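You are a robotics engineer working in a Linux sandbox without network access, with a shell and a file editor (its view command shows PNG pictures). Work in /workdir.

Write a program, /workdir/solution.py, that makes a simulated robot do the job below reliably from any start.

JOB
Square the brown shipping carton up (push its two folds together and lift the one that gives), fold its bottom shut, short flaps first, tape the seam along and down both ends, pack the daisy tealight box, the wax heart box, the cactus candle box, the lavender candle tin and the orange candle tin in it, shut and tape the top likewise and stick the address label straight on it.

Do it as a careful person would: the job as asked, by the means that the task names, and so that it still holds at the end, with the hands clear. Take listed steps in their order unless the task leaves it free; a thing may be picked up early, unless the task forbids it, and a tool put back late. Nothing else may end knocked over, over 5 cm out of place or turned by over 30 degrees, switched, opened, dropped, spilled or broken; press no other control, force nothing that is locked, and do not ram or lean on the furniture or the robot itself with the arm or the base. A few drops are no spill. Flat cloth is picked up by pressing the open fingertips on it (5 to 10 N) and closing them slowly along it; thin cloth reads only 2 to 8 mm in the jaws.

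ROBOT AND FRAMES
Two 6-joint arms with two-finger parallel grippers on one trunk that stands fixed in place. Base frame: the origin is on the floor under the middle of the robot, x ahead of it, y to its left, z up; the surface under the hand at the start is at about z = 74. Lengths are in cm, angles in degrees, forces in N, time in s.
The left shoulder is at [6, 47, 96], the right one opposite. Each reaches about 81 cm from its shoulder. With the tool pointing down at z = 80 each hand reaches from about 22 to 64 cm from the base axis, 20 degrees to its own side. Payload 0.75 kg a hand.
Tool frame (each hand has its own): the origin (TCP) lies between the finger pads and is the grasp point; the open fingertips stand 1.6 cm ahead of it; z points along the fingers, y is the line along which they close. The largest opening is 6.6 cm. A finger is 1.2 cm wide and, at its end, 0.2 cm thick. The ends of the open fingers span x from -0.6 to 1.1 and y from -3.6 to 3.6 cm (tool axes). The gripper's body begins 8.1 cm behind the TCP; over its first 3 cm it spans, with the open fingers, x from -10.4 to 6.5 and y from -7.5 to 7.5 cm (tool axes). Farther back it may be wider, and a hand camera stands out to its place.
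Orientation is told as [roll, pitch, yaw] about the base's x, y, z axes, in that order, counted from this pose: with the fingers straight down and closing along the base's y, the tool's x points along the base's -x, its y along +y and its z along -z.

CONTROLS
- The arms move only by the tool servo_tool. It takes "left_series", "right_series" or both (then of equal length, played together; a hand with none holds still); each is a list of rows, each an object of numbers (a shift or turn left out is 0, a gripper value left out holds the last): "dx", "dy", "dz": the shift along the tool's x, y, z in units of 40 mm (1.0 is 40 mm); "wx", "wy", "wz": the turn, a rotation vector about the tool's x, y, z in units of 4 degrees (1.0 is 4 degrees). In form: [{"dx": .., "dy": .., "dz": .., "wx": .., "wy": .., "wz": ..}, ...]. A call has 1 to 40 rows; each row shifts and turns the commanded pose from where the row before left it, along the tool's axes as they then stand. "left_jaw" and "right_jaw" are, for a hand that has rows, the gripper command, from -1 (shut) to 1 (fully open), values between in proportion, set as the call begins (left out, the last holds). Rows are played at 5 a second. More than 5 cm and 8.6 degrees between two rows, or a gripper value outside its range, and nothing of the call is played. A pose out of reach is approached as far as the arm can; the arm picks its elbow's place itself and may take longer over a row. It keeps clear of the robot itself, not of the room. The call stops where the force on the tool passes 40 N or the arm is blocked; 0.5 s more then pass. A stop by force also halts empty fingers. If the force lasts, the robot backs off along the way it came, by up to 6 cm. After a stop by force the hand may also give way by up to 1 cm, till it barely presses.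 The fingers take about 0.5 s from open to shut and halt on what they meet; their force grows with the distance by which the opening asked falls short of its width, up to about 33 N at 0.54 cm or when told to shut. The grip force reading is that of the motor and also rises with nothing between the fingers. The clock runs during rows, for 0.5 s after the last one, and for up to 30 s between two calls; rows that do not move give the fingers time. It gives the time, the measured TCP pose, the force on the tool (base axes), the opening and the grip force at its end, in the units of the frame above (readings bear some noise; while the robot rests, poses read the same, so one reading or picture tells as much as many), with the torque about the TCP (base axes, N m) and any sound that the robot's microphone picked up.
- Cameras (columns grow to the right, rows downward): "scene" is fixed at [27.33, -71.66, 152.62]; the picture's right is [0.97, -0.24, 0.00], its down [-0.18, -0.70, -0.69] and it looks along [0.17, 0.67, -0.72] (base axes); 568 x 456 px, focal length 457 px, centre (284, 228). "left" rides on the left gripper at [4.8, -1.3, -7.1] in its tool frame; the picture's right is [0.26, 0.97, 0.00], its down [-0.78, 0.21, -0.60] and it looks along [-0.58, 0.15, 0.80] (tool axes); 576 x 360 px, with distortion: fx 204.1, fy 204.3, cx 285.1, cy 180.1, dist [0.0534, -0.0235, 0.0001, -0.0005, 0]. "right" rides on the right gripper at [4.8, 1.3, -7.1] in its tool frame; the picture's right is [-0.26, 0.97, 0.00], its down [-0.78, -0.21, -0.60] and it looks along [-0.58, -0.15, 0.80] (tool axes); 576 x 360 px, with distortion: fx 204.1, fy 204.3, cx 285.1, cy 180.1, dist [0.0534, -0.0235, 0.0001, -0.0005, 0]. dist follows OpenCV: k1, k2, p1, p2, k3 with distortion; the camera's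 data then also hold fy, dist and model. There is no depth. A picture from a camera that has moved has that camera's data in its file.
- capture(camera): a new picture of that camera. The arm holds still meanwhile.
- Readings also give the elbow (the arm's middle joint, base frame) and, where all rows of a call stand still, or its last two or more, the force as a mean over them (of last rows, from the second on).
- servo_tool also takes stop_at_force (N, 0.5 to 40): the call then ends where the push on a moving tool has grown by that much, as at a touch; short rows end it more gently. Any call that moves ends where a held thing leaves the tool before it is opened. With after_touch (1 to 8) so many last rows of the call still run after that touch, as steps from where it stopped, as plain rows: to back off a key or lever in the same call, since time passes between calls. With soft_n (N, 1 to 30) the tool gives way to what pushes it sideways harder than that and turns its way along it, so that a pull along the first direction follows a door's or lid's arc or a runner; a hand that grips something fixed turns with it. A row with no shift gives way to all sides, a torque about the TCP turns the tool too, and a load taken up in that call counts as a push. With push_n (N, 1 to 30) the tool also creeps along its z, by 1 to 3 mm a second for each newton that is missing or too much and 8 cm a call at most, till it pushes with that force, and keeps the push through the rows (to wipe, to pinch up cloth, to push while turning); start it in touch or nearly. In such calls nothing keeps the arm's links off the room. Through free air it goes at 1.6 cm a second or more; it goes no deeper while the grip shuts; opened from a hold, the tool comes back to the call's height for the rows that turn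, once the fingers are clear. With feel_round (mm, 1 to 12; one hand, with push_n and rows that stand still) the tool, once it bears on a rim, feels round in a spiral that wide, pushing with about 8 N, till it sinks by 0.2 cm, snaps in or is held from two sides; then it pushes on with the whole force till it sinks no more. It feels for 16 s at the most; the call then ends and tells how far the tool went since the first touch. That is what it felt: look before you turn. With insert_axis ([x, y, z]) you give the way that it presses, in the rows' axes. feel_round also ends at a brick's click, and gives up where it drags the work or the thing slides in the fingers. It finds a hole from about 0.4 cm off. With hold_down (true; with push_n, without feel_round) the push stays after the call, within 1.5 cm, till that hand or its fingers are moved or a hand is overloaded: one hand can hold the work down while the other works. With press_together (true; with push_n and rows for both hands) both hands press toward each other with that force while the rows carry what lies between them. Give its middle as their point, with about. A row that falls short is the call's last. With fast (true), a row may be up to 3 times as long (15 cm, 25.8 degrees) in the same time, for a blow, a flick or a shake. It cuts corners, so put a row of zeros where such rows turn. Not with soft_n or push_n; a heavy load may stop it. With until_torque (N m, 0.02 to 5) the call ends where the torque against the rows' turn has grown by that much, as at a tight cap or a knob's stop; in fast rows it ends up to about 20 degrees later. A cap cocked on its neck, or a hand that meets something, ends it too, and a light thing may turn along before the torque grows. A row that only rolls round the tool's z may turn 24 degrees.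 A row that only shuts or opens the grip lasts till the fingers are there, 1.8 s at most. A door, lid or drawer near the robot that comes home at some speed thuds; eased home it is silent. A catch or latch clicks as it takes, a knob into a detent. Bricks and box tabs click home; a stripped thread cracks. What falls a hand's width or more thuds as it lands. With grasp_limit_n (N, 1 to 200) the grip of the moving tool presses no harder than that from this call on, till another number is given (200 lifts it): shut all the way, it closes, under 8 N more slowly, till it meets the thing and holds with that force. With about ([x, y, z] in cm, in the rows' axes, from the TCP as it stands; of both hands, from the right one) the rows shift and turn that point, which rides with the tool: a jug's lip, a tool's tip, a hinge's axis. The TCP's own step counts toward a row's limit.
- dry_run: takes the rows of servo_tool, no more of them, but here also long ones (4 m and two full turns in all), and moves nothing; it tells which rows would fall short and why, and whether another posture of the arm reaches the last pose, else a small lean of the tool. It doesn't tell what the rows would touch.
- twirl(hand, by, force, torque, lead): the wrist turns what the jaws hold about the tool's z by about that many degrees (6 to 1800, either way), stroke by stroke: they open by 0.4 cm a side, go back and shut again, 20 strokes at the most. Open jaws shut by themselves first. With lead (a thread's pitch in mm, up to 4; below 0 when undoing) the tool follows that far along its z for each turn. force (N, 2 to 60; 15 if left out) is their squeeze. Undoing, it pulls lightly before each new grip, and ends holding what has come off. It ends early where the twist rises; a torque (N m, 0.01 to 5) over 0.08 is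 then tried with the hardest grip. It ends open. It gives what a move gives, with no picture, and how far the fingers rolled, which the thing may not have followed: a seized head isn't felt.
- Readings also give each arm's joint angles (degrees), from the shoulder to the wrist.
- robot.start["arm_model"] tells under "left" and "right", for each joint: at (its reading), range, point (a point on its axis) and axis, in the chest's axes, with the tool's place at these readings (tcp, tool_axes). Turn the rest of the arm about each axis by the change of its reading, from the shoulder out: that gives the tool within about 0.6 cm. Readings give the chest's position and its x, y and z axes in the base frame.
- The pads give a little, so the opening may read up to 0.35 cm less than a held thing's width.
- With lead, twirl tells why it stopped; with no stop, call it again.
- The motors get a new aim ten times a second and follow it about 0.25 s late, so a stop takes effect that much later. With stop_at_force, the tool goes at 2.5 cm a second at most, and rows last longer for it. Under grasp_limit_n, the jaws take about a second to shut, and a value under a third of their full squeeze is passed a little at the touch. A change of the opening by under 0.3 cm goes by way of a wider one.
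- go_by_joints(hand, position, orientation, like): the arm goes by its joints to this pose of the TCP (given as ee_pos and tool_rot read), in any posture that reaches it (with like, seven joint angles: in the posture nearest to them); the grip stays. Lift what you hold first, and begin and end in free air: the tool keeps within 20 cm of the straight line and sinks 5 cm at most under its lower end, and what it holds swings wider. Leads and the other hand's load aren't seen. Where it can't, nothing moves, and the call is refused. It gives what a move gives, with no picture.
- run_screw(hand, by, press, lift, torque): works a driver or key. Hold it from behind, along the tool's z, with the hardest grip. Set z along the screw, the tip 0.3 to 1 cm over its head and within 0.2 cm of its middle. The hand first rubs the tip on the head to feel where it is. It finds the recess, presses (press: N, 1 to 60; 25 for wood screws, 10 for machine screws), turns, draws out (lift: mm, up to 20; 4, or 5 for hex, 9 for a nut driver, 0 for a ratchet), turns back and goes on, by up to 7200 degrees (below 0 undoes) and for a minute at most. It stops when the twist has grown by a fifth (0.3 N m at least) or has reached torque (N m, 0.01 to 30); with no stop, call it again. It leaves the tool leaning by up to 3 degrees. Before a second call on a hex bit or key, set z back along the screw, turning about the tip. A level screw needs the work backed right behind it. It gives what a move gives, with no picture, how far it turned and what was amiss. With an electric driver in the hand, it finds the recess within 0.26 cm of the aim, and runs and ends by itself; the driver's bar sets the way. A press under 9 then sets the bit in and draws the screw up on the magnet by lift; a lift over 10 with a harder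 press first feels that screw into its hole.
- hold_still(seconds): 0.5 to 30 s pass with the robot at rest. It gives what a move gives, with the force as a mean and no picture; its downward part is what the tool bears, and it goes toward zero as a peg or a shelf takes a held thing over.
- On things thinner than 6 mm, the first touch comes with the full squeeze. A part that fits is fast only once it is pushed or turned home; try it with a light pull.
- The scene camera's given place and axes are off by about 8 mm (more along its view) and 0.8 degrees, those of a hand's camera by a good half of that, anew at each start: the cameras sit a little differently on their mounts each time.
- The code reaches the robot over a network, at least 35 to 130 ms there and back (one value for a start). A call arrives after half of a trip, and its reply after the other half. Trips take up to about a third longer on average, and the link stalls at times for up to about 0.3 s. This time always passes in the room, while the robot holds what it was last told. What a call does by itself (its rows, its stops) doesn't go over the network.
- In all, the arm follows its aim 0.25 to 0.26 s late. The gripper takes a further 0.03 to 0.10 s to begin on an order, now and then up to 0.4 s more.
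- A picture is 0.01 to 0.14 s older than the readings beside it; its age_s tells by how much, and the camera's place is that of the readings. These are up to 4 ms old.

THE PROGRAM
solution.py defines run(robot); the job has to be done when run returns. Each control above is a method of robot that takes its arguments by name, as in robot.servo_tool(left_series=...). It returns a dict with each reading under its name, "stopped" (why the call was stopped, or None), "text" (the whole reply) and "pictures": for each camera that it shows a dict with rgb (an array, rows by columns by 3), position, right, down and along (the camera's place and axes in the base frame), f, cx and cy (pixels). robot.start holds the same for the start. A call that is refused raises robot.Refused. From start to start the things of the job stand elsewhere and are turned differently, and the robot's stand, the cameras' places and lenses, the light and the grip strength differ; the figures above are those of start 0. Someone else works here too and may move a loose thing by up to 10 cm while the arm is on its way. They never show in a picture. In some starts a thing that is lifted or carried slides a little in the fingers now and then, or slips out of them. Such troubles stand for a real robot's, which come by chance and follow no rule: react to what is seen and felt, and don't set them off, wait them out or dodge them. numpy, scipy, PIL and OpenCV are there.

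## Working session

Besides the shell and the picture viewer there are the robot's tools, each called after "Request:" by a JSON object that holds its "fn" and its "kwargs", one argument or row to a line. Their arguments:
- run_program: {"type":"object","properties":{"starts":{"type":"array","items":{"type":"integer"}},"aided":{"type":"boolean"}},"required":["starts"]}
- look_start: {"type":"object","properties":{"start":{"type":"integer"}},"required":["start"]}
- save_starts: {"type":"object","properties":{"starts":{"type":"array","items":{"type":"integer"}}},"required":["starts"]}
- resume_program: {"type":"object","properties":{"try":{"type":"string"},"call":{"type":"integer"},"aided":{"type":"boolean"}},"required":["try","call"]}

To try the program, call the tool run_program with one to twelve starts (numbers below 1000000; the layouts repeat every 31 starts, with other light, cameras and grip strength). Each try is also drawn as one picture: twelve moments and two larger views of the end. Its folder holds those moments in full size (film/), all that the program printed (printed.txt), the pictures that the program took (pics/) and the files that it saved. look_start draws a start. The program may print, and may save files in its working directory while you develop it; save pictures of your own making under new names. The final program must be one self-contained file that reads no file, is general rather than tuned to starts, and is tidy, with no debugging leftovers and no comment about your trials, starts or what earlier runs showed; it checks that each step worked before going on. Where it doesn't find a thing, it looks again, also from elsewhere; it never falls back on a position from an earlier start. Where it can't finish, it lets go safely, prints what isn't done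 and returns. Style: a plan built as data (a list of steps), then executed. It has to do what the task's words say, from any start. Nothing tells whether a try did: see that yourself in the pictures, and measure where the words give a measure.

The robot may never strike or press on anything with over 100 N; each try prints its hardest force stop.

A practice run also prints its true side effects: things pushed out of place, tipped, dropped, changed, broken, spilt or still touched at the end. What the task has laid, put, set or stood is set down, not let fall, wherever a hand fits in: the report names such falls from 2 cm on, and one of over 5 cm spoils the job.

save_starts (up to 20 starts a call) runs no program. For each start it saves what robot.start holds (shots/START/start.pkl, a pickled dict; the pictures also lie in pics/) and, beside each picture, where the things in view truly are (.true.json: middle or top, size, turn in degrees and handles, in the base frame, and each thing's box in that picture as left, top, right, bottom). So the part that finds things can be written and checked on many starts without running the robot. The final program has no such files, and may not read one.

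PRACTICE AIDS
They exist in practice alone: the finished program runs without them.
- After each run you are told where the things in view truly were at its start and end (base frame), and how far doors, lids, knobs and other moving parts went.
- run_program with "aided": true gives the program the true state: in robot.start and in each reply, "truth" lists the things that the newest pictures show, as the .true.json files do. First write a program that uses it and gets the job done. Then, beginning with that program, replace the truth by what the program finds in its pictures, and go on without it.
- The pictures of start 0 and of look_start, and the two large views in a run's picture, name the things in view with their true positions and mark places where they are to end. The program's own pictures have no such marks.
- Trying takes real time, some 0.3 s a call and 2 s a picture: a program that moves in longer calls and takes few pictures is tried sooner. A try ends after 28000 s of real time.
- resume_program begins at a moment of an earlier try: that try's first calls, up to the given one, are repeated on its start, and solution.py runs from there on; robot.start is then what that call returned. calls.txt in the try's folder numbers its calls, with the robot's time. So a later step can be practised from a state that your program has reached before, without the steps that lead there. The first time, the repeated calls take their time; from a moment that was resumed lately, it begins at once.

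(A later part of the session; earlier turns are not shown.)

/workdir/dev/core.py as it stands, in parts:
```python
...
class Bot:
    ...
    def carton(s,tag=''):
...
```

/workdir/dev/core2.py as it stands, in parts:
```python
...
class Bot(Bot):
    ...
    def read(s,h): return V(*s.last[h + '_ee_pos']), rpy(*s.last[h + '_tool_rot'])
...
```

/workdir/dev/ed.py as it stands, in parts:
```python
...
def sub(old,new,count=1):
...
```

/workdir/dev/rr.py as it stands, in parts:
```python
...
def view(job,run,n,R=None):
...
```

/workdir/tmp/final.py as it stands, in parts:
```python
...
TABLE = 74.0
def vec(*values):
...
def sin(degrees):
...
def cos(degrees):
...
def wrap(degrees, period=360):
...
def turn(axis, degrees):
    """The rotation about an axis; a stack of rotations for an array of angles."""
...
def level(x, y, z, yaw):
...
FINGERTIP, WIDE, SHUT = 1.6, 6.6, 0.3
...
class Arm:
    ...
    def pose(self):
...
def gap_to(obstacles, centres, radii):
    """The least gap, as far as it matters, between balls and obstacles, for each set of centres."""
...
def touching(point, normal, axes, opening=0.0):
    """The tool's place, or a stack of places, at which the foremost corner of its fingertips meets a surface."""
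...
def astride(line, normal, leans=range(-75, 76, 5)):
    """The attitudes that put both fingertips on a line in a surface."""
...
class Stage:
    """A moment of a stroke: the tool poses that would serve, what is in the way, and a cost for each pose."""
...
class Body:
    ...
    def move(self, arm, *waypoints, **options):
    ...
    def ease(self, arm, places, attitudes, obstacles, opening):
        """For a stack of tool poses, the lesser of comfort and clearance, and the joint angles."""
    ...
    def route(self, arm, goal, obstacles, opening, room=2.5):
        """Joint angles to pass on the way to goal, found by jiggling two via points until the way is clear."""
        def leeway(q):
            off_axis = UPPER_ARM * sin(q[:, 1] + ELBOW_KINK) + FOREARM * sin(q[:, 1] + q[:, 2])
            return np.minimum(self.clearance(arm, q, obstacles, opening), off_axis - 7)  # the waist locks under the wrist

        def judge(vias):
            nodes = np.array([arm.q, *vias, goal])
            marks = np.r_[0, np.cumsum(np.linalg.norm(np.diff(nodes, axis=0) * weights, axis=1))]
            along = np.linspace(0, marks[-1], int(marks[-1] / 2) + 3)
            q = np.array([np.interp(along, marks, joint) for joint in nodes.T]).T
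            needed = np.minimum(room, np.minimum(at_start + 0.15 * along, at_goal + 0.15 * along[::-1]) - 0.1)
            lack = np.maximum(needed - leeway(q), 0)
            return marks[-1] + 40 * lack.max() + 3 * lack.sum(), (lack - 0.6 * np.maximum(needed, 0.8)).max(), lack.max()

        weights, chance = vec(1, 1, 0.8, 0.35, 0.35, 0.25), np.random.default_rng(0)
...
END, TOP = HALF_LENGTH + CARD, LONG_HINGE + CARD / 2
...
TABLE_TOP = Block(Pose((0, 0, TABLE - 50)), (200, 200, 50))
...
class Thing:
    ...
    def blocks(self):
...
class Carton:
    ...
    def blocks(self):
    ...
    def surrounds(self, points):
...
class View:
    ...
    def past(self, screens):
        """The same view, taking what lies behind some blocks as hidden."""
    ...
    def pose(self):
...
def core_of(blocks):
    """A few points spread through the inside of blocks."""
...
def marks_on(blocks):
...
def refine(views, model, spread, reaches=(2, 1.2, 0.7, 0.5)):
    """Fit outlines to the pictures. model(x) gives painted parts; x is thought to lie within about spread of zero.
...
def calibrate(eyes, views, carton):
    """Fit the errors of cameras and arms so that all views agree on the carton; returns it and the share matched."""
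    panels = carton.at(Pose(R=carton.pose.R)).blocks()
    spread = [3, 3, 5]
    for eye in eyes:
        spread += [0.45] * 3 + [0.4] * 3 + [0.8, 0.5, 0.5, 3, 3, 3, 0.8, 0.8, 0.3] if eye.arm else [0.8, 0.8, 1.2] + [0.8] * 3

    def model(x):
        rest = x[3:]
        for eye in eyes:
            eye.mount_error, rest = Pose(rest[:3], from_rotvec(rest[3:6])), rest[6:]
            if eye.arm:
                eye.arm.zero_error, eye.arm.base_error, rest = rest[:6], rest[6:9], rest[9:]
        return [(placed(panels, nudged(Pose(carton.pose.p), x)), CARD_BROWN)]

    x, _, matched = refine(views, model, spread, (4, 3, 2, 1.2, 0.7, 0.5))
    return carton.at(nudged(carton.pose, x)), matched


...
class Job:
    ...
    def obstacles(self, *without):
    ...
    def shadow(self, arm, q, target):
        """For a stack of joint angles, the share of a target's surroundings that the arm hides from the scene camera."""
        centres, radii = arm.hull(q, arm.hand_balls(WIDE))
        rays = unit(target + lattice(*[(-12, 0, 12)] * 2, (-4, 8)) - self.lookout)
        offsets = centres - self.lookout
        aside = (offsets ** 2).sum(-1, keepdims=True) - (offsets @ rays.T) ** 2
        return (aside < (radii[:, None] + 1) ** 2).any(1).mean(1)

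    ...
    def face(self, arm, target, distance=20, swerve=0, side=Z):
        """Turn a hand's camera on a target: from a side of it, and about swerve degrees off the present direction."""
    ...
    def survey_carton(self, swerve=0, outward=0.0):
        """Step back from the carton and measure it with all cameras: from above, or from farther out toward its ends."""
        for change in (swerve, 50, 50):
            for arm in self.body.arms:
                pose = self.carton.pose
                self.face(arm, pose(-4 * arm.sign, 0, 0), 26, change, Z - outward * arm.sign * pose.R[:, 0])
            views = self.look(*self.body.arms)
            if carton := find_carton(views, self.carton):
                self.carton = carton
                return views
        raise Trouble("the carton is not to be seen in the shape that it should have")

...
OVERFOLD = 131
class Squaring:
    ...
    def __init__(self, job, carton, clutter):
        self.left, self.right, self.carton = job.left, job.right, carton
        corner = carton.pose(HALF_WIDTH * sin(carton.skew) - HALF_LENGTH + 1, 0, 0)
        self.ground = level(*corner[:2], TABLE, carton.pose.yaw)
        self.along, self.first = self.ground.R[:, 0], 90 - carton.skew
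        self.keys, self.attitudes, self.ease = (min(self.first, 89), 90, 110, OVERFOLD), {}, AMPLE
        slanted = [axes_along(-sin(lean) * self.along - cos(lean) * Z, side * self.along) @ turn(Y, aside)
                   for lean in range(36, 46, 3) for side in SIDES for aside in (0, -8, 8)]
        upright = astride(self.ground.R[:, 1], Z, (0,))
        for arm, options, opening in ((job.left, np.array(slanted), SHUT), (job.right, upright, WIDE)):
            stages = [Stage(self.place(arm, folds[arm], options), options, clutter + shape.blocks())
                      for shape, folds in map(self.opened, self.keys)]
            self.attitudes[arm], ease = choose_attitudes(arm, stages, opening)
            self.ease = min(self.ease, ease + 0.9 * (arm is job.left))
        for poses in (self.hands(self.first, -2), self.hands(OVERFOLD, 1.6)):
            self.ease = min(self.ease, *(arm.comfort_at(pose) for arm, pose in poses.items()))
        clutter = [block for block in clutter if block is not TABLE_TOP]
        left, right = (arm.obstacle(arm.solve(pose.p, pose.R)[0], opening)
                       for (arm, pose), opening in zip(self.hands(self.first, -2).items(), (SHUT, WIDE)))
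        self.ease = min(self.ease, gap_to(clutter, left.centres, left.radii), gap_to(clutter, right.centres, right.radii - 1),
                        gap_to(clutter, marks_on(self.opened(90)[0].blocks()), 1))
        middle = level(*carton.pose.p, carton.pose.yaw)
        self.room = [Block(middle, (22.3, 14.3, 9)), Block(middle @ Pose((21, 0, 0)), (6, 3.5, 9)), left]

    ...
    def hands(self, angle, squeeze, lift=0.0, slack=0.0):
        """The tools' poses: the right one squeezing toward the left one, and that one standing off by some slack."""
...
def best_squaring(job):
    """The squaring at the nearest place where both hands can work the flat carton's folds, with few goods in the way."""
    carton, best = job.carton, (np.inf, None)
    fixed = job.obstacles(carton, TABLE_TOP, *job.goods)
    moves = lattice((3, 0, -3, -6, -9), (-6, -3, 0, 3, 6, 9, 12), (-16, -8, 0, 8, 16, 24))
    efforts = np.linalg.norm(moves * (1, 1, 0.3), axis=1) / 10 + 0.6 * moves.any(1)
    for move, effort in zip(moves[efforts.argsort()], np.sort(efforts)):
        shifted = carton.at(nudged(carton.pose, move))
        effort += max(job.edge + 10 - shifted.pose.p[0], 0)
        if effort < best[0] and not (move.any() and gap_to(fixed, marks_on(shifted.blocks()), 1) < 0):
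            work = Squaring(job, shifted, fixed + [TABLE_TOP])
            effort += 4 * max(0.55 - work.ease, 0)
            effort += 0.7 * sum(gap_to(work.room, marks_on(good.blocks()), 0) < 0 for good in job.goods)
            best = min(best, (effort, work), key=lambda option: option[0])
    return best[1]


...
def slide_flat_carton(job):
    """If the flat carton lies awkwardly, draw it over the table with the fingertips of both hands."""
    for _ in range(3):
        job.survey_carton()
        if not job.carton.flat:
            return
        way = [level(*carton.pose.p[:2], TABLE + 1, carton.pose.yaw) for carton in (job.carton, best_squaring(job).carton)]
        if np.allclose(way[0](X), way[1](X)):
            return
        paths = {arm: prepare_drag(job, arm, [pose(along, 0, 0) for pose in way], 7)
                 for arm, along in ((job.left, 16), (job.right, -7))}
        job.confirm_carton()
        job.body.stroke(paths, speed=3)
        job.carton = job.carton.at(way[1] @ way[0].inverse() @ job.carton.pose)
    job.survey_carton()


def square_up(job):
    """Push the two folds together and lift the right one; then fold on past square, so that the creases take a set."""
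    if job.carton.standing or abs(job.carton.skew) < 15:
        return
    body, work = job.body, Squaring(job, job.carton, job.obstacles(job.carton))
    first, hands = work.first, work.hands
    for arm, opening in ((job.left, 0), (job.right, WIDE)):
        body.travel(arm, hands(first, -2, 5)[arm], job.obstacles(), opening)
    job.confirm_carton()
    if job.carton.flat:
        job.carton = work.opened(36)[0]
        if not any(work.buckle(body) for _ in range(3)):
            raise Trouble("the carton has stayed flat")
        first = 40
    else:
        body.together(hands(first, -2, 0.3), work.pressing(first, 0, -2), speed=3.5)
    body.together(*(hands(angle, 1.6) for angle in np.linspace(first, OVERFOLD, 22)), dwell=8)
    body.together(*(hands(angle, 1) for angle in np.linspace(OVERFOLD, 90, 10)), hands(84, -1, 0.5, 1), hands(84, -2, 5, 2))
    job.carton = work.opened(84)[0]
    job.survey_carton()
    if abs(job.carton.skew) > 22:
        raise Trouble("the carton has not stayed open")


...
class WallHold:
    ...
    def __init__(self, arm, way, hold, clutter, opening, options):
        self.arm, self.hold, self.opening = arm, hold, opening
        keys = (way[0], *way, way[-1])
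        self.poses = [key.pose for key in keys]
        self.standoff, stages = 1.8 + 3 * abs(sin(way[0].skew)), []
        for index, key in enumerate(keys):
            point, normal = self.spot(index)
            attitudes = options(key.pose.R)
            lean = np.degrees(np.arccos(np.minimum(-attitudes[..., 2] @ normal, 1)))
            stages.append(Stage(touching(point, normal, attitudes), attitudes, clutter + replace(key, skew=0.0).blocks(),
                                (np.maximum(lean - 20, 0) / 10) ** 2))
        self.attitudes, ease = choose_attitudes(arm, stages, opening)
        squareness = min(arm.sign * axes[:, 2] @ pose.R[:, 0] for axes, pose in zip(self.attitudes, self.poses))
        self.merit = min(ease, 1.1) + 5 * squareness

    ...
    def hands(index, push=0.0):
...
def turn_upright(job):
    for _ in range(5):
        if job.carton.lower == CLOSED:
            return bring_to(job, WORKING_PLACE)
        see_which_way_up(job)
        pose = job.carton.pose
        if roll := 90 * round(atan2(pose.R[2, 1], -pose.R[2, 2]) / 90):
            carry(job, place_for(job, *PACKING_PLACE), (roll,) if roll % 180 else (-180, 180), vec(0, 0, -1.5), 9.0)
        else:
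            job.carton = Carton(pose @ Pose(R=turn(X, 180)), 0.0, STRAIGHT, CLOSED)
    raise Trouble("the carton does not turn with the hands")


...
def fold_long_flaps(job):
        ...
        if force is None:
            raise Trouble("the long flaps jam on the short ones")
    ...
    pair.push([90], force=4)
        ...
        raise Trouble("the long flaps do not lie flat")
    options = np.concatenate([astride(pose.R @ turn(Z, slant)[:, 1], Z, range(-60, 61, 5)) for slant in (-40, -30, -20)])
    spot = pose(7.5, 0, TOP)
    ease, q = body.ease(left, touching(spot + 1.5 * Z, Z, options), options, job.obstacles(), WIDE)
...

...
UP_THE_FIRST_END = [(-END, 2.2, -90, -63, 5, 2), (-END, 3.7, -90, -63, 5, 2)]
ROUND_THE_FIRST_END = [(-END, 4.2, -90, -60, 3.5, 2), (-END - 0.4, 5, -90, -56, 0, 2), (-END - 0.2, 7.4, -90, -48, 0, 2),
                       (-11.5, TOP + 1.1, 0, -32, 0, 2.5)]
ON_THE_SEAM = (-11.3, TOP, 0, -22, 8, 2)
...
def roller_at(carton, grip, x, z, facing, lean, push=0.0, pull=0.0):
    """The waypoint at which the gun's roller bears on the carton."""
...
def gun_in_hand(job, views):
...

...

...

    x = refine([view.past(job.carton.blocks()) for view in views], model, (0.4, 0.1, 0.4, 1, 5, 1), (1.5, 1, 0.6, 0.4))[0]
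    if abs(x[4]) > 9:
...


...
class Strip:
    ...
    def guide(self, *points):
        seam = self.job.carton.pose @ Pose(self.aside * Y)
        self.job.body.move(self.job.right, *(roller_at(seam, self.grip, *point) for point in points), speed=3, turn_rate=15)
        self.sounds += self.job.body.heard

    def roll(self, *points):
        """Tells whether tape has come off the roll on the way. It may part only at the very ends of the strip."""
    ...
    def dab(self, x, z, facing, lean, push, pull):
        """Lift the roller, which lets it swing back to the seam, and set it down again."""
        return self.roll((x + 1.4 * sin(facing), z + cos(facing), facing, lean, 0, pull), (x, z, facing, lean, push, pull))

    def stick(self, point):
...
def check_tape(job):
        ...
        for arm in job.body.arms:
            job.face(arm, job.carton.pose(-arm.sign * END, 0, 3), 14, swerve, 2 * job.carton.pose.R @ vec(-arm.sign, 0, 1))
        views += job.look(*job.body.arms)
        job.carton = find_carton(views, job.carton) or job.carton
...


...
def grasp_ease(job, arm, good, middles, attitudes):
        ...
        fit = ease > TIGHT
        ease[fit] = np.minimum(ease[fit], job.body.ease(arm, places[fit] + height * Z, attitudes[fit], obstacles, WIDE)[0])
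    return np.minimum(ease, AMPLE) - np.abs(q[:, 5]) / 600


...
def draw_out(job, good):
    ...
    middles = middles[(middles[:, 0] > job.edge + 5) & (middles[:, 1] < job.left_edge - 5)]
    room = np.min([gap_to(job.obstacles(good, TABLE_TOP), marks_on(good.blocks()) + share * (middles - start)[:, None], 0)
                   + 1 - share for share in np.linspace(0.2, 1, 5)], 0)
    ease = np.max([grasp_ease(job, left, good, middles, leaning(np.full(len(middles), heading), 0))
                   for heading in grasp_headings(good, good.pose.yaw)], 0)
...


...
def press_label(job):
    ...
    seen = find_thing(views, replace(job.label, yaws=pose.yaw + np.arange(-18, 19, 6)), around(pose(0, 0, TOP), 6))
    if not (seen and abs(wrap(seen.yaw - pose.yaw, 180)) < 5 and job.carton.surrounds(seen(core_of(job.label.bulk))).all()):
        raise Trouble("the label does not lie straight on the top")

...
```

```bash
cd /workdir && cat > tmp/e.py <<'E'
exec(open('/workdir/dev/ed.py').read())
sub('''        def leeway(q):
''','''        def leeway(q):
            """The clearance, which includes that of the wrist from the waist's axis, where the arm would lock."""
''')
sub("off_axis - 7)  # the waist locks under the wrist","off_axis - 7)")
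sub('''            return marks[-1] + 40 * lack.max() + 3 * lack.sum(), (lack - 0.6 * np.maximum(needed, 0.8)).max(), lack.max()
''','''            cost, overdraft = marks[-1] + 40 * lack.max() + 3 * lack.sum(), lack - 0.6 * np.maximum(needed, 0.8)
            return cost, overdraft.max(), lack.max()
''')
sub('''    spread = [3, 3, 5]
    for eye in eyes:
        spread += [0.45] * 3 + [0.4] * 3 + [0.8, 0.5, 0.5, 3, 3, 3, 0.8, 0.8, 0.3] if eye.arm else [0.8, 0.8, 1.2] + [0.8] * 3
''','''    scene_mount, hand_mount = [0.8, 0.8, 1.2] + [0.8] * 3, [0.45] * 3 + [0.4] * 3
    spread, joints, base = [3, 3, 5], [0.8, 0.5, 0.5, 3, 3, 3], [0.8, 0.8, 0.3]
    for eye in eyes:
        spread += hand_mount + joints + base if eye.arm else scene_mount
''')
sub("the share of a target's surroundings that the arm hides from the scene camera","how much around a target the arm hides from the scene camera")
sub("with all cameras: from above, or from farther out toward its ends","with all cameras: from above, or from out beyond its ends")
sub('''        self.ease = min(self.ease, gap_to(clutter, left.centres, left.radii), gap_to(clutter, right.centres, right.radii - 1),
''','''        self.ease = min(self.ease, gap_to(clutter, left.centres, left.radii),
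                        gap_to(clutter, right.centres, right.radii - 1),
''')
sub("The squaring at the nearest place where both hands can work the flat carton's folds, with few goods in the way","The squaring at the nearest place where both hands can work the folds, with few goods in the way")
sub('''        way = [level(*carton.pose.p[:2], TABLE + 1, carton.pose.yaw) for carton in (job.carton, best_squaring(job).carton)]
''','''        way = [level(*pose.p[:2], TABLE + 1, pose.yaw) for pose in (job.carton.pose, best_squaring(job).carton.pose)]
''')
sub("np.linspace(OVERFOLD, 90, 10)), hands(84, -1, 0.5, 1), hands(84, -2, 5, 2))","np.linspace(OVERFOLD, 90, 10)),\n                  hands(84, -1, 0.5, 1), hands(84, -2, 5, 2))")
sub('''            stages.append(Stage(touching(point, normal, attitudes), attitudes, clutter + replace(key, skew=0.0).blocks(),
                                (np.maximum(lean - 20, 0) / 10) ** 2))
''','''            obstacles, cost = clutter + replace(key, skew=0.0).blocks(), (np.maximum(lean - 20, 0) / 10) ** 2
            stages.append(Stage(touching(point, normal, attitudes), attitudes, obstacles, cost))
''')
sub('''    options = np.concatenate([astride(pose.R @ turn(Z, slant)[:, 1], Z, range(-60, 61, 5)) for slant in (-40, -30, -20)])
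''','''    options = np.concatenate([astride(pose.R @ turn(Z, slant) @ Y, Z, range(-60, 61, 5)) for slant in (-40, -30, -20)])
''')
sub('''(-END - 0.4, 5, -90, -56, 0, 2), (-END - 0.2, 7.4, -90, -48, 0, 2),
                       (-11.5''','''(-END - 0.4, 5, -90, -56, 0, 2),
                       (-END - 0.2, 7.4, -90, -48, 0, 2), (-11.5''')
sub('''    x = refine([view.past(job.carton.blocks()) for view in views], model, (0.4''','''    views = [view.past(job.carton.blocks()) for view in views]
    x = refine(views, model, (0.4''')
sub('''        self.job.body.move(self.job.right, *(roller_at(seam, self.grip, *point) for point in points), speed=3, turn_rate=15)
''','''        way = [roller_at(seam, self.grip, *point) for point in points]
        self.job.body.move(self.job.right, *way, speed=3, turn_rate=15)
''')
sub('''        return self.roll((x + 1.4 * sin(facing), z + cos(facing), facing, lean, 0, pull), (x, z, facing, lean, push, pull))
''','''        lifted = (x + 1.4 * sin(facing), z + cos(facing), facing, lean, 0, pull)
        return self.roll(lifted, (x, z, facing, lean, push, pull))
''')
sub('''            job.face(arm, job.carton.pose(-arm.sign * END, 0, 3), 14, swerve, 2 * job.carton.pose.R @ vec(-arm.sign, 0, 1))
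''','''            pose = job.carton.pose
            job.face(arm, pose(-arm.sign * END, 0, 3), 14, swerve, 2 * pose.R @ vec(-arm.sign, 0, 1))
''')
sub('''        ease[fit] = np.minimum(ease[fit], job.body.ease(arm, places[fit] + height * Z, attitudes[fit], obstacles, WIDE)[0])
''','''        higher = job.body.ease(arm, places[fit] + height * Z, attitudes[fit], obstacles, WIDE)[0]
        ease[fit] = np.minimum(ease[fit], higher)
''')
sub('''    room = np.min([gap_to(job.obstacles(good, TABLE_TOP), marks_on(good.blocks()) + share * (middles - start)[:, None], 0)
                   + 1 - share for share in np.linspace(0.2, 1, 5)], 0)
''','''    outline, obstacles = marks_on(good.blocks()), job.obstacles(good, TABLE_TOP)
    room = np.min([gap_to(obstacles, outline + share * (middles - start)[:, None], 0) + 1 - share
                   for share in np.linspace(0.2, 1, 5)], 0)
''')
sub('''    if not (seen and abs(wrap(seen.yaw - pose.yaw, 180)) < 5 and job.carton.surrounds(seen(core_of(job.label.bulk))).all()):
''','''    on_top = seen and job.carton.surrounds(seen(core_of(job.label.bulk))).all()
    if not on_top or abs(wrap(seen.yaw - pose.yaw, 180)) > 5:
''')
E
python3 tmp/e.py; python3 dev/final.py tmp/final.py; dev/b TRIES=4
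```

```text
unused globals set()
unused attrs set()
unused in search {'score'}
2392 lines -> tmp/final.py
```

Request:
{"fn": "run_program", "kwargs": {
  "starts": [150,151,121,122,123,124,125,126],
  "aided": true
}}

```text
start 150: the program ran to its end; ended at 1331 s after 640 calls; force stops 0; side effects: none; picture: runs/096_start150/film.png
truly, at the start (base frame, cm): brown shipping carton middle [45.7, -14.0, 74.2], turned -100.0 degrees; daisy tealight box middle [47.9, 16.5, 75.2], turned -94.0 degrees; brown shipping carton inside top [41.3, -13.2, 82.8], turned -100.0 degrees; wax heart box middle [41.2, 17.5, 75.3], turned -89.0 degrees; cactus candle box middle [34.3, 6.4, 76.0], turned -172.0 degrees; lavender candle tin middle [48.4, 5.9, 75.9], turned -105.0 degrees; orange candle tin middle [65.4, 18.9, 75.9], turned 158.0 degrees; address label middle [61.9, 5.7, 81.5], turned -101.0 degrees; brown shipping carton left bottom flap middle [37.4, -9.0, 74.9], turned to 0.0 degrees (shut 90.0, open 0.0); brown shipping carton front bottom flap middle [36.4, -12.3, 74.2], turned to 0.0 degrees (shut 90.0, open 0.0); brown shipping carton left wall middle [46.3, -10.5, 74.9], turned to 2.0 degrees (shut 90.0, open 0.0); brown shipping carton back bottom flap middle [33.4, -29.1, 75.2], turned to 0.0 degrees (shut 90.0, open 0.0); brown shipping carton back wall middle [42.7, -30.7, 75.2], turned to 178.0 degrees (shut 90.0, open 0.0); brown shipping carton right bottom flap middle [33.2, -32.6, 74.5], turned to -0.0 degrees (shut 90.0, open 0.0); brown shipping carton left top flap middle [55.1, -12.1, 74.9], turned to 0.0 degrees (shut 90.0, open 0.0); brown shipping carton front top flap middle [54.9, -15.7, 74.2], turned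 to 0.0 degrees (shut 90.0, open 0.0)
truly, at the end (base frame, cm): brown shipping carton middle [46.9, -11.0, 79.2], turned -48.0 degrees; address label middle [36.2, -18.1, 84.5], turned -138.0 degrees; brown shipping carton back top flap middle [37.3, -19.7, 84.3], turned to 90.3 degrees (shut 90.0, open 0.0); brown shipping carton left top flap middle [35.3, -10.9, 83.9], turned to 90.0 degrees (shut 90.0, open 0.0); brown shipping carton back wall middle [34.0, -22.6, 79.2], turned to 90.3 degrees (shut 90.0, open 0.0); brown shipping carton right top flap middle [45.7, -22.7, 83.9], turned to 90.0 degrees (shut 90.0, open 0.0); brown shipping carton front top flap middle [43.7, -13.9, 84.3], turned to 90.2 degrees (shut 90.0, open 0.0); brown shipping carton left wall middle [32.4, -7.7, 79.2], turned to 89.7 degrees (shut 90.0, open 0.0); brown shipping carton right wall middle [48.6, -25.9, 79.2], turned to 89.7 degrees (shut 90.0, open 0.0)
truly, parts that move: brown shipping carton left bottom flap turns from 90 (shut) to 0 (open) degrees: 0 at the start, 0 to 149.9 on the way, 89.7 at the end; brown shipping carton front bottom flap turns from 90 (shut) to 0 (open) degrees: 0 at the start, 0 to 90.3 on the way, 90 at the end; brown shipping carton left wall turns from 90 (shut) to 0 (open) degrees: 2 at the start, 2 to 135 on the way, 89.7 at the end; brown shipping carton back bottom flap turns from 90 (shut) to 0 (open) degrees: 0 at the start, 0 to 90.3 on the way, 90 at the end; brown shipping carton back wall turns from 90 (shut) to 0 (open) degrees: 178 at the start, 45 to 178 on the way, 90.3 at the end; brown shipping carton right bottom flap turns from 90 (shut) to 0 (open) degrees: -0 at the start, -0.1 to 148.6 on the way, 89.8 at the end;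 brown shipping carton left top flap turns from 90 (shut) to 0 (open) degrees: 0 at the start, 0 to 141.3 on the way, 90 at the end; brown shipping carton front top flap turns from 90 (shut) to 0 (open) degrees: 0 at the start, -85.6 to 90.3 on the way, 90.2 at the end

start 151: the program ran to its end; ended at 1443 s after 706 calls; force stops 1, the hardest at 44 N; side effects: none; picture: runs/096_start151/film.png
truly, at the start (base frame, cm): daisy tealight box middle [39.6, 19.9, 75.2], turned 103.0 degrees; brown shipping carton inside top [34.8, -12.5, 82.8], turned -71.0 degrees; wax heart box middle [64.1, 24.5, 75.3], turned -168.0 degrees; cactus candle box middle [31.3, 8.8, 76.0], turned 102.0 degrees; lavender candle tin middle [40.7, 8.5, 75.9], turned -141.0 degrees; orange candle tin middle [31.2, 24.5, 75.9], turned 17.0 degrees; address label middle [51.4, 13.1, 81.5], turned -97.0 degrees; brown shipping carton left bottom flap middle [29.3, -10.6, 74.9], turned to 0.0 degrees (shut 90.0, open 0.0); brown shipping carton front bottom flap middle [30.1, -14.1, 74.2], turned to 0.0 degrees (shut 90.0, open 0.0); brown shipping carton left wall middle [37.8, -7.7, 74.9], turned to 2.0 degrees (shut 90.0, open 0.0); brown shipping carton left top flap middle [46.3, -4.7, 74.9], turned to 0.0 degrees (shut 90.0, open 0.0); brown shipping carton front top flap middle [47.8, -7.9, 74.2], turned to 0.0 degrees (shut 90.0, open 0.0); brown shipping carton back bottom flap middle [35.7, -30.1, 75.2], turned to 0.0 degrees (shut 90.0, open 0.0); brown shipping carton back wall middle [44.6, -27.1, 75.2], turned to 178.0 degrees (shut 90.0, open 0.0); brown shipping carton back top flap middle [53.4, -24.0, 75.2], turned to 0.0 degrees (shut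 90.0, open 0.0); label feeder middle [53.9, 12.8, 77.7], turned -97.0 degrees
truly, at the end (base frame, cm): brown shipping carton middle [46.4, -11.0, 79.2], turned -49.0 degrees; address label middle [35.9, -18.1, 84.5], turned -139.0 degrees; brown shipping carton back top flap middle [36.6, -19.7, 84.3], turned to 90.3 degrees (shut 90.0, open 0.0); brown shipping carton left top flap middle [34.7, -10.9, 83.9], turned to 90.0 degrees (shut 90.0, open 0.0); brown shipping carton back wall middle [33.4, -22.5, 79.2], turned to 90.3 degrees (shut 90.0, open 0.0); brown shipping carton front top flap middle [43.1, -13.9, 84.3], turned to 90.2 degrees (shut 90.0, open 0.0); brown shipping carton left wall middle [31.8, -7.6, 79.2], turned to 89.7 degrees (shut 90.0, open 0.0); brown shipping carton right top flap middle [45.0, -22.7, 83.9], turned to 90.0 degrees (shut 90.0, open 0.0); brown shipping carton right wall middle [47.9, -25.9, 79.2], turned to 89.7 degrees (shut 90.0, open 0.0)
truly, parts that move: brown shipping carton left bottom flap turns from 90 (shut) to 0 (open) degrees: 0 at the start, 0 to 146.7 on the way, 89.7 at the end; brown shipping carton front bottom flap turns from 90 (shut) to 0 (open) degrees: 0 at the start, 0 to 90.6 on the way, 90 at the end; brown shipping carton left wall turns from 90 (shut) to 0 (open) degrees: 2 at the start, 2 to 135 on the way, 89.7 at the end; brown shipping carton left top flap turns from 90 (shut) to 0 (open) degrees: 0 at the start, 0 to 141.6 on the way, 90 at the end; brown shipping carton front top flap turns from 90 (shut) to 0 (open) degrees: 0 at the start, -85.9 to 90.3 on the way, 90.2 at the end; brown shipping carton back bottom flap turns from 90 (shut) to 0 (open) degrees: 0 at the start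, 0 to 90.5 on the way, 90 at the end; brown shipping carton back wall turns from 90 (shut) to 0 (open) degrees: 178 at the start, 45 to 178 on the way, 90.3 at the end; brown shipping carton back top flap turns from 90 (shut) to 0 (open) degrees: 0 at the start, -88.9 to 90.3 on the way, 90.3 at the end

start 121: the program ran to its end; ended at 1332 s after 670 calls; force stops 0; side effects: none; picture: runs/096_start121/film.png
truly, at the start (base frame, cm): daisy tealight box middle [40.3, 17.0, 75.2], turned -87.0 degrees; brown shipping carton inside top [43.8, -14.0, 82.8], turned -92.0 degrees; wax heart box middle [31.8, 16.5, 75.3], turned -87.0 degrees; cactus candle box middle [32.3, 5.5, 76.0], turned -87.0 degrees; lavender candle tin middle [45.0, 4.8, 75.9], turned 164.0 degrees; orange candle tin middle [50.7, 22.6, 75.9], turned 128.0 degrees; address label middle [55.8, 8.0, 81.5], turned -90.0 degrees; brown shipping carton left bottom flap middle [39.4, -10.3, 74.9], turned to 0.0 degrees (shut 90.0, open 0.0); brown shipping carton front bottom flap middle [38.9, -13.8, 74.2], turned to 0.0 degrees (shut 90.0, open 0.0); brown shipping carton back bottom flap middle [38.3, -30.8, 75.2], turned to 0.0 degrees (shut 90.0, open 0.0); brown shipping carton left wall middle [48.4, -10.6, 74.9], turned to 2.0 degrees (shut 90.0, open 0.0); brown shipping carton back wall middle [47.6, -31.1, 75.2], turned to 178.0 degrees (shut 90.0, open 0.0)
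truly, at the end (base frame, cm): brown shipping carton middle [46.6, -11.7, 79.2], turned -49.0 degrees; address label middle [35.6, -18.5, 84.5], turned -138.0 degrees; brown shipping carton back top flap middle [36.8, -20.3, 84.3], turned to 90.2 degrees (shut 90.0, open 0.0); brown shipping carton left top flap middle [34.8, -11.5, 83.9], turned to 90.0 degrees (shut 90.0, open 0.0); brown shipping carton back wall middle [33.5, -23.2, 79.2], turned to 90.1 degrees (shut 90.0, open 0.0); brown shipping carton left wall middle [32.0, -8.3, 79.2], turned to 89.9 degrees (shut 90.0, open 0.0); brown shipping carton front top flap middle [43.3, -14.5, 84.3], turned to 90.2 degrees (shut 90.0, open 0.0); brown shipping carton right top flap middle [45.3, -23.3, 83.9], turned to 90.0 degrees (shut 90.0, open 0.0); brown shipping carton right wall middle [48.1, -26.6, 79.2], turned to 89.9 degrees (shut 90.0, open 0.0)
truly, parts that move: brown shipping carton left bottom flap turns from 90 (shut) to 0 (open) degrees: 0 at the start, 0 to 150.5 on the way, 89.7 at the end; brown shipping carton front bottom flap turns from 90 (shut) to 0 (open) degrees: 0 at the start, 0 to 90.5 on the way, 90 at the end; brown shipping carton back bottom flap turns from 90 (shut) to 0 (open) degrees: 0 at the start, 0 to 90.5 on the way, 90 at the end; brown shipping carton left wall turns from 90 (shut) to 0 (open) degrees: 2 at the start, 2 to 135 on the way, 89.9 at the end; brown shipping carton back wall turns from 90 (shut) to 0 (open) degrees: 178 at the start, 45 to 178 on the way, 90.1 at the end; brown shipping carton left top flap turns from 90 (shut) to 0 (open) degrees: 0 at the start, 0 to 141.3 on the way, 90 at the end; brown shipping carton front top flap turns from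 90 (shut) to 0 (open) degrees: 0 at the start, -85.5 to 90.3 on the way, 90.2 at the end; brown shipping carton back top flap turns from 90 (shut) to 0 (open) degrees: 0 at the start, -90.4 to 90.3 on the way, 90.2 at the end

start 122: the program ran to its end; ended at 1320 s after 660 calls; force stops 0; side effects: none; picture: runs/096_start122/film.png
truly, at the start (base frame, cm): brown shipping carton middle [43.7, -13.8, 74.2], turned -73.0 degrees; daisy tealight box middle [51.2, 17.9, 75.2], turned 176.0 degrees; brown shipping carton inside top [39.4, -15.2, 82.8], turned -73.0 degrees; wax heart box middle [36.0, 11.6, 75.3], turned -28.0 degrees; cactus candle box middle [45.5, 9.3, 76.0], turned -84.0 degrees; lavender candle tin middle [53.4, 9.1, 75.9], turned 93.0 degrees; orange candle tin middle [64.3, 19.6, 75.9], turned -35.0 degrees; address label middle [62.9, 6.9, 81.5], turned -96.0 degrees; brown shipping carton back bottom flap middle [39.7, -32.8, 75.2], turned to 0.0 degrees (shut 90.0, open 0.0); brown shipping carton front bottom flap middle [34.7, -16.6, 74.2], turned to 0.0 degrees (shut 90.0, open 0.0); brown shipping carton back wall middle [48.7, -30.1, 75.2], turned to 178.0 degrees (shut 90.0, open 0.0); brown shipping carton left bottom flap middle [34.0, -13.1, 74.9], turned to 0.0 degrees (shut 90.0, open 0.0); brown shipping carton left wall middle [42.6, -10.5, 74.9], turned to 2.0 degrees (shut 90.0, open 0.0); brown shipping carton right bottom flap middle [41.1, -36.1, 74.5], turned to -0.0 degrees (shut 90.0, open 0.0); brown shipping carton right wall middle [49.7, -33.4, 74.5], turned to 2.0 degrees (shut 90.0, open 0.0); brown shipping carton back top flap middle [57.7, -27.3, 75.2], turned to 0.0 degrees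 (shut 90.0, open 0.0)
truly, at the end (base frame, cm): brown shipping carton middle [46.8, -11.0, 79.2], turned -48.0 degrees; address label middle [35.9, -18.0, 84.5], turned -139.0 degrees; brown shipping carton back top flap middle [37.1, -19.7, 84.3], turned to 90.3 degrees (shut 90.0, open 0.0); brown shipping carton right top flap middle [45.6, -22.7, 83.9], turned to 90.0 degrees (shut 90.0, open 0.0); brown shipping carton back wall middle [33.9, -22.6, 79.2], turned to 90.0 degrees (shut 90.0, open 0.0); brown shipping carton front top flap middle [43.6, -13.9, 84.3], turned to 90.2 degrees (shut 90.0, open 0.0); brown shipping carton right wall middle [48.5, -25.9, 79.2], turned to 90.0 degrees (shut 90.0, open 0.0); brown shipping carton left top flap middle [35.1, -11.0, 83.9], turned to 90.0 degrees (shut 90.0, open 0.0); brown shipping carton left wall middle [32.2, -7.8, 79.2], turned to 90.0 degrees (shut 90.0, open 0.0)
truly, parts that move: brown shipping carton back bottom flap turns from 90 (shut) to 0 (open) degrees: 0 at the start, 0 to 90.4 on the way, 90 at the end; brown shipping carton front bottom flap turns from 90 (shut) to 0 (open) degrees: 0 at the start, 0 to 90.4 on the way, 90 at the end; brown shipping carton back wall turns from 90 (shut) to 0 (open) degrees: 178 at the start, 45 to 178 on the way, 90 at the end; brown shipping carton left bottom flap turns from 90 (shut) to 0 (open) degrees: 0 at the start, -0.1 to 150.6 on the way, 89.7 at the end; brown shipping carton left wall turns from 90 (shut) to 0 (open) degrees: 2 at the start, 2 to 135 on the way, 90 at the end; brown shipping carton right bottom flap turns from 90 (shut) to 0 (open) degrees: -0 at the start, -0 to 147.6 on the way, 89.8 at the end; brown shipping carton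 right wall turns from 90 (shut) to 0 (open) degrees: 2 at the start, 2 to 135 on the way, 90 at the end; brown shipping carton back top flap turns from 90 (shut) to 0 (open) degrees: 0 at the start, -89.9 to 90.3 on the way, 90.3 at the end

start 123: the program ran to its end; ended at 1482 s after 734 calls; force stops 0; side effects: none; picture: runs/096_start123/film.png
truly, at the start (base frame, cm): daisy tealight box middle [46.3, 20.4, 75.2], turned 145.0 degrees; brown shipping carton inside top [45.3, -13.5, 82.8], turned -90.0 degrees; wax heart box middle [36.8, 16.5, 75.3], turned -87.0 degrees; cactus candle box middle [34.3, 7.5, 76.0], turned 51.0 degrees; lavender candle tin middle [46.3, 5.5, 75.9], turned -90.0 degrees; orange candle tin middle [63.4, 19.4, 75.9], turned 30.0 degrees; address label middle [60.8, 8.0, 81.5], turned -90.0 degrees; brown shipping carton left bottom flap middle [40.8, -10.0, 74.9], turned to 0.0 degrees (shut 90.0, open 0.0); brown shipping carton front bottom flap middle [40.4, -13.5, 74.2], turned to 0.0 degrees (shut 90.0, open 0.0); brown shipping carton left wall middle [49.8, -10.0, 74.9], turned to 2.0 degrees (shut 90.0, open 0.0); brown shipping carton back bottom flap middle [40.4, -30.5, 75.2], turned to 0.0 degrees (shut 90.0, open 0.0); brown shipping carton right bottom flap middle [40.8, -34.0, 74.5], turned to -0.0 degrees (shut 90.0, open 0.0); brown shipping carton back wall middle [49.8, -30.5, 75.2], turned to 178.0 degrees (shut 90.0, open 0.0); brown shipping carton left top flap middle [58.8, -10.0, 74.9], turned to 0.0 degrees (shut 90.0, open 0.0); brown shipping carton front top flap middle [59.2, -13.5, 74.2], turned to 0.0 degrees (shut 90.0, open 0.0); brown shipping carton right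 wall middle [49.8, -34.0, 74.5], turned to 2.0 degrees (shut 90.0, open 0.0)
truly, at the end (base frame, cm): brown shipping carton middle [47.4, -11.1, 79.2], turned -49.0 degrees; address label middle [36.3, -18.1, 84.5], turned -140.0 degrees; brown shipping carton back top flap middle [37.7, -19.8, 84.3], turned to 90.3 degrees (shut 90.0, open 0.0); brown shipping carton left top flap middle [35.7, -11.0, 83.9], turned to 90.0 degrees (shut 90.0, open 0.0); brown shipping carton back wall middle [34.5, -22.6, 79.2], turned to 90.2 degrees (shut 90.0, open 0.0); brown shipping carton right top flap middle [46.2, -22.8, 83.9], turned to 90.0 degrees (shut 90.0, open 0.0); brown shipping carton front top flap middle [44.2, -13.9, 84.3], turned to 90.2 degrees (shut 90.0, open 0.0); brown shipping carton left wall middle [32.9, -7.7, 79.2], turned to 89.8 degrees (shut 90.0, open 0.0); brown shipping carton right wall middle [49.0, -26.0, 79.2], turned to 89.8 degrees (shut 90.0, open 0.0)
truly, parts that move: brown shipping carton left bottom flap turns from 90 (shut) to 0 (open) degrees: 0 at the start, 0 to 149.7 on the way, 89.7 at the end; brown shipping carton front bottom flap turns from 90 (shut) to 0 (open) degrees: 0 at the start, -1.5 to 90.4 on the way, 90 at the end; brown shipping carton left wall turns from 90 (shut) to 0 (open) degrees: 2 at the start, 2 to 135 on the way, 89.8 at the end; brown shipping carton back bottom flap turns from 90 (shut) to 0 (open) degrees: 0 at the start, -1.5 to 90.4 on the way, 90 at the end; brown shipping carton right bottom flap turns from 90 (shut) to 0 (open) degrees: -0 at the start, -0 to 147 on the way, 89.8 at the end; brown shipping carton back wall turns from 90 (shut) to 0 (open) degrees: 178 at the start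, 45 to 178 on the way, 90.2 at the end; brown shipping carton left top flap turns from 90 (shut) to 0 (open) degrees: 0 at the start, 0 to 141.2 on the way, 90 at the end; brown shipping carton front top flap turns from 90 (shut) to 0 (open) degrees: 0 at the start, -86 to 90.3 on the way, 90.2 at the end

start 124: the program ran to its end; ended at 1331 s after 659 calls; force stops 0; side effects: none; picture: runs/096_start124/film.png
truly, at the start (base frame, cm): brown shipping carton middle [44.3, -13.3, 74.2], turned -73.0 degrees; daisy tealight box middle [44.3, 22.4, 75.2], turned -118.0 degrees; brown shipping carton inside top [40.0, -14.6, 82.8], turned -73.0 degrees; wax heart box middle [33.8, 15.2, 75.3], turned 15.0 degrees; cactus candle box middle [48.7, 12.1, 76.0], turned 119.0 degrees; lavender candle tin middle [31.0, 5.6, 75.9], turned 174.0 degrees; orange candle tin middle [59.4, 23.7, 75.9], turned -81.0 degrees; address label middle [58.9, 12.2, 81.5], turned -92.0 degrees; brown shipping carton left bottom flap middle [34.6, -12.6, 74.9], turned to 0.0 degrees (shut 90.0, open 0.0); brown shipping carton front bottom flap middle [35.3, -16.1, 74.2], turned to 0.0 degrees (shut 90.0, open 0.0); brown shipping carton left wall middle [43.2, -9.9, 74.9], turned to 2.0 degrees (shut 90.0, open 0.0); brown shipping carton left top flap middle [51.8, -7.3, 74.9], turned to 0.0 degrees (shut 90.0, open 0.0); brown shipping carton front top flap middle [53.2, -10.5, 74.2], turned to 0.0 degrees (shut 90.0, open 0.0); brown shipping carton back bottom flap middle [40.4, -32.3, 75.2], turned to 0.0 degrees (shut 90.0, open 0.0); brown shipping carton back wall middle [49.3, -29.5, 75.2], turned to 178.0 degrees (shut 90.0, open 0.0); brown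 shipping carton back top flap middle [58.3, -26.7, 75.2], turned to 0.0 degrees (shut 90.0, open 0.0)
truly, at the end (base frame, cm): brown shipping carton middle [47.0, -11.0, 79.2], turned -49.0 degrees; address label middle [36.1, -17.9, 84.5], turned -140.0 degrees; brown shipping carton back top flap middle [37.2, -19.5, 84.3], turned to 90.2 degrees (shut 90.0, open 0.0); brown shipping carton left top flap middle [35.3, -10.7, 83.9], turned to 90.0 degrees (shut 90.0, open 0.0); brown shipping carton back wall middle [33.9, -22.4, 79.2], turned to 90.2 degrees (shut 90.0, open 0.0); brown shipping carton right top flap middle [45.6, -22.6, 83.9], turned to 90.0 degrees (shut 90.0, open 0.0); brown shipping carton front top flap middle [43.7, -13.8, 84.3], turned to 90.2 degrees (shut 90.0, open 0.0); brown shipping carton left wall middle [32.5, -7.5, 79.2], turned to 89.8 degrees (shut 90.0, open 0.0); brown shipping carton right wall middle [48.4, -25.9, 79.2], turned to 89.8 degrees (shut 90.0, open 0.0)
truly, parts that move: brown shipping carton left bottom flap turns from 90 (shut) to 0 (open) degrees: 0 at the start, 0 to 147.6 on the way, 89.7 at the end; brown shipping carton front bottom flap turns from 90 (shut) to 0 (open) degrees: 0 at the start, 0 to 90.3 on the way, 90 at the end; brown shipping carton left wall turns from 90 (shut) to 0 (open) degrees: 2 at the start, 2 to 135 on the way, 89.8 at the end; brown shipping carton left top flap turns from 90 (shut) to 0 (open) degrees: 0 at the start, 0 to 141.3 on the way, 90 at the end; brown shipping carton front top flap turns from 90 (shut) to 0 (open) degrees: 0 at the start, -80.4 to 90.3 on the way, 90.2 at the end; brown shipping carton back bottom flap turns from 90 (shut) to 0 (open)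 degrees: 0 at the start, 0 to 90.3 on the way, 90 at the end; brown shipping carton back wall turns from 90 (shut) to 0 (open) degrees: 178 at the start, 45 to 178 on the way, 90.2 at the end; brown shipping carton back top flap turns from 90 (shut) to 0 (open) degrees: 0 at the start, -90.1 to 90.3 on the way, 90.2 at the end

start 125: the program ran to its end; ended at 1552 s after 767 calls; force stops 0; side effects: none; picture: runs/096_start125/film.png
truly, at the start (base frame, cm): brown shipping carton middle [44.2, -13.5, 74.2], turned -72.0 degrees; daisy tealight box middle [40.8, 21.3, 75.2], turned 110.0 degrees; brown shipping carton inside top [40.0, -14.9, 82.8], turned -72.0 degrees; wax heart box middle [30.5, 24.0, 75.3], turned 120.0 degrees; cactus candle box middle [30.5, 8.7, 76.0], turned -74.0 degrees; lavender candle tin middle [41.4, 10.2, 75.9], turned -99.0 degrees; orange candle tin middle [53.1, 23.5, 75.9], turned 91.0 degrees; address label middle [54.3, 11.8, 81.5], turned -83.0 degrees; brown shipping carton left bottom flap middle [34.6, -13.0, 74.9], turned to 0.0 degrees (shut 90.0, open 0.0); label feeder middle [56.9, 12.1, 77.7], turned -83.0 degrees; brown shipping carton front bottom flap middle [35.3, -16.4, 74.2], turned to 0.0 degrees (shut 90.0, open 0.0); brown shipping carton left wall middle [43.1, -10.2, 74.9], turned to 2.0 degrees (shut 90.0, open 0.0); brown shipping carton back bottom flap middle [40.6, -32.6, 75.2], turned to 0.0 degrees (shut 90.0, open 0.0); brown shipping carton left top flap middle [51.7, -7.4, 74.9], turned to 0.0 degrees (shut 90.0, open 0.0); brown shipping carton front top flap middle [53.2, -10.6, 74.2], turned to 0.0 degrees (shut 90.0, open 0.0); brown shipping carton back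 wall middle [49.5, -29.7, 75.2], turned to 178.0 degrees (shut 90.0, open 0.0)
truly, at the end (base frame, cm): brown shipping carton middle [47.0, -11.4, 79.2], turned -48.0 degrees; address label middle [36.3, -18.7, 84.5], turned -138.0 degrees; brown shipping carton back top flap middle [37.2, -20.1, 84.3], turned to 90.2 degrees (shut 90.0, open 0.0); brown shipping carton left top flap middle [35.3, -11.3, 83.9], turned to 89.9 degrees (shut 90.0, open 0.0); brown shipping carton back wall middle [34.0, -23.0, 79.2], turned to 90.3 degrees (shut 90.0, open 0.0); brown shipping carton right top flap middle [45.7, -23.1, 83.9], turned to 89.9 degrees (shut 90.0, open 0.0); brown shipping carton front top flap middle [43.7, -14.3, 84.3], turned to 90.2 degrees (shut 90.0, open 0.0); brown shipping carton left wall middle [32.4, -8.1, 79.2], turned to 89.7 degrees (shut 90.0, open 0.0); brown shipping carton right wall middle [48.5, -26.3, 79.2], turned to 89.7 degrees (shut 90.0, open 0.0)
truly, parts that move: brown shipping carton left bottom flap turns from 90 (shut) to 0 (open) degrees: 0 at the start, 0 to 147.4 on the way, 89.7 at the end; brown shipping carton front bottom flap turns from 90 (shut) to 0 (open) degrees: 0 at the start, 0 to 90.5 on the way, 90 at the end; brown shipping carton left wall turns from 90 (shut) to 0 (open) degrees: 2 at the start, 2 to 135 on the way, 89.7 at the end; brown shipping carton back bottom flap turns from 90 (shut) to 0 (open) degrees: 0 at the start, 0 to 90.4 on the way, 90 at the end; brown shipping carton left top flap turns from 90 (shut) to 0 (open) degrees: 0 at the start, 0 to 141.6 on the way, 89.9 at the end; brown shipping carton front top flap turns from 90 (shut) to 0 (open) degrees: 0 at the start, -86.9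 to 90.3 on the way, 90.2 at the end; brown shipping carton back wall turns from 90 (shut) to 0 (open) degrees: 178 at the start, 45 to 178 on the way, 90.3 at the end; brown shipping carton right bottom flap turns from 90 (shut) to 0 (open) degrees: -0 at the start, -0 to 155.4 on the way, 89.7 at the end

start 126: the program ran to its end; ended at 1798 s after 916 calls; force stops 0; side effects: none; picture: runs/096_start126/film.png
truly, at the start (base frame, cm): brown shipping carton middle [37.9, -17.0, 74.2], turned -66.0 degrees; daisy tealight box middle [39.5, 12.3, 75.2], turned -99.0 degrees; brown shipping carton inside top [33.9, -18.8, 82.8], turned -66.0 degrees; wax heart box middle [29.9, 15.2, 75.3], turned -34.0 degrees; cactus candle box middle [29.3, 6.4, 76.0], turned -87.0 degrees; lavender candle tin middle [47.9, 6.3, 75.9], turned -117.0 degrees; orange candle tin middle [47.6, 17.8, 75.9], turned -172.0 degrees; address label middle [59.6, 8.3, 81.5], turned -102.0 degrees; brown shipping carton left wall middle [36.5, -13.8, 74.9], turned to 2.0 degrees (shut 90.0, open 0.0); brown shipping carton left bottom flap middle [28.3, -17.5, 74.9], turned to 0.0 degrees (shut 90.0, open 0.0); brown shipping carton front bottom flap middle [29.4, -20.9, 74.2], turned to 0.0 degrees (shut 90.0, open 0.0); brown shipping carton left top flap middle [44.7, -10.1, 74.9], turned to 0.0 degrees (shut 90.0, open 0.0); brown shipping carton front top flap middle [46.5, -13.1, 74.2], turned to 0.0 degrees (shut 90.0, open 0.0); brown shipping carton back wall middle [44.9, -32.5, 75.2], turned to 178.0 degrees (shut 90.0, open 0.0); brown shipping carton back bottom flap middle [36.4, -36.3, 75.2], turned to 0.0 degrees (shut 90.0, open 0.0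); brown shipping carton back top flap middle [53.5, -28.6, 75.2], turned to 0.0 degrees (shut 90.0, open 0.0)
truly, at the end (base frame, cm): brown shipping carton middle [47.0, -11.6, 79.2], turned -49.0 degrees; address label middle [59.6, 8.3, 81.5], turned -102.0 degrees; label feeder middle [62.1, 7.8, 77.7], turned -102.0 degrees; brown shipping carton back top flap middle [37.0, -20.1, 84.3], turned to 90.2 degrees (shut 90.0, open 0.0); brown shipping carton front top flap middle [43.7, -14.4, 84.3], turned to 90.3 degrees (shut 90.0, open 0.0); brown shipping carton left top flap middle [35.2, -11.3, 83.9], turned to 90.0 degrees (shut 90.0, open 0.0); brown shipping carton left wall middle [32.4, -8.0, 79.2], turned to 90.0 degrees (shut 90.0, open 0.0); brown shipping carton back wall middle [33.8, -22.9, 79.2], turned to 90.0 degrees (shut 90.0, open 0.0); brown shipping carton right top flap middle [45.5, -23.2, 83.9], turned to 90.0 degrees (shut 90.0, open 0.0); care cards box middle [82.8, 14.0, 77.0], turned -92.0 degrees; brown shipping carton right wall middle [48.3, -26.5, 79.2], turned to 90.0 degrees (shut 90.0, open 0.0)
truly, parts that move: brown shipping carton left wall turns from 90 (shut) to 0 (open) degrees: 2 at the start, 2 to 135 on the way, 90 at the end; brown shipping carton left bottom flap turns from 90 (shut) to 0 (open) degrees: 0 at the start, 0 to 148.1 on the way, 89.8 at the end; brown shipping carton front bottom flap turns from 90 (shut) to 0 (open) degrees: 0 at the start, 0 to 90.6 on the way, 90 at the end; brown shipping carton left top flap turns from 90 (shut) to 0 (open) degrees: 0 at the start, 0 to 141.5 on the way, 90 at the end; brown shipping carton front top flap turns from 90 (shut) to 0 (open) degrees: 0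 at the start, -84.8 to 90.3 on the way, 90.3 at the end; brown shipping carton back wall turns from 90 (shut) to 0 (open) degrees: 178 at the start, 45 to 178 on the way, 90 at the end; brown shipping carton back bottom flap turns from 90 (shut) to 0 (open) degrees: 0 at the start, 0 to 90.6 on the way, 90 at the end; brown shipping carton back top flap turns from 90 (shut) to 0 (open) degrees: 0 at the start, -89.6 to 90.3 on the way, 90.2 at the end
```

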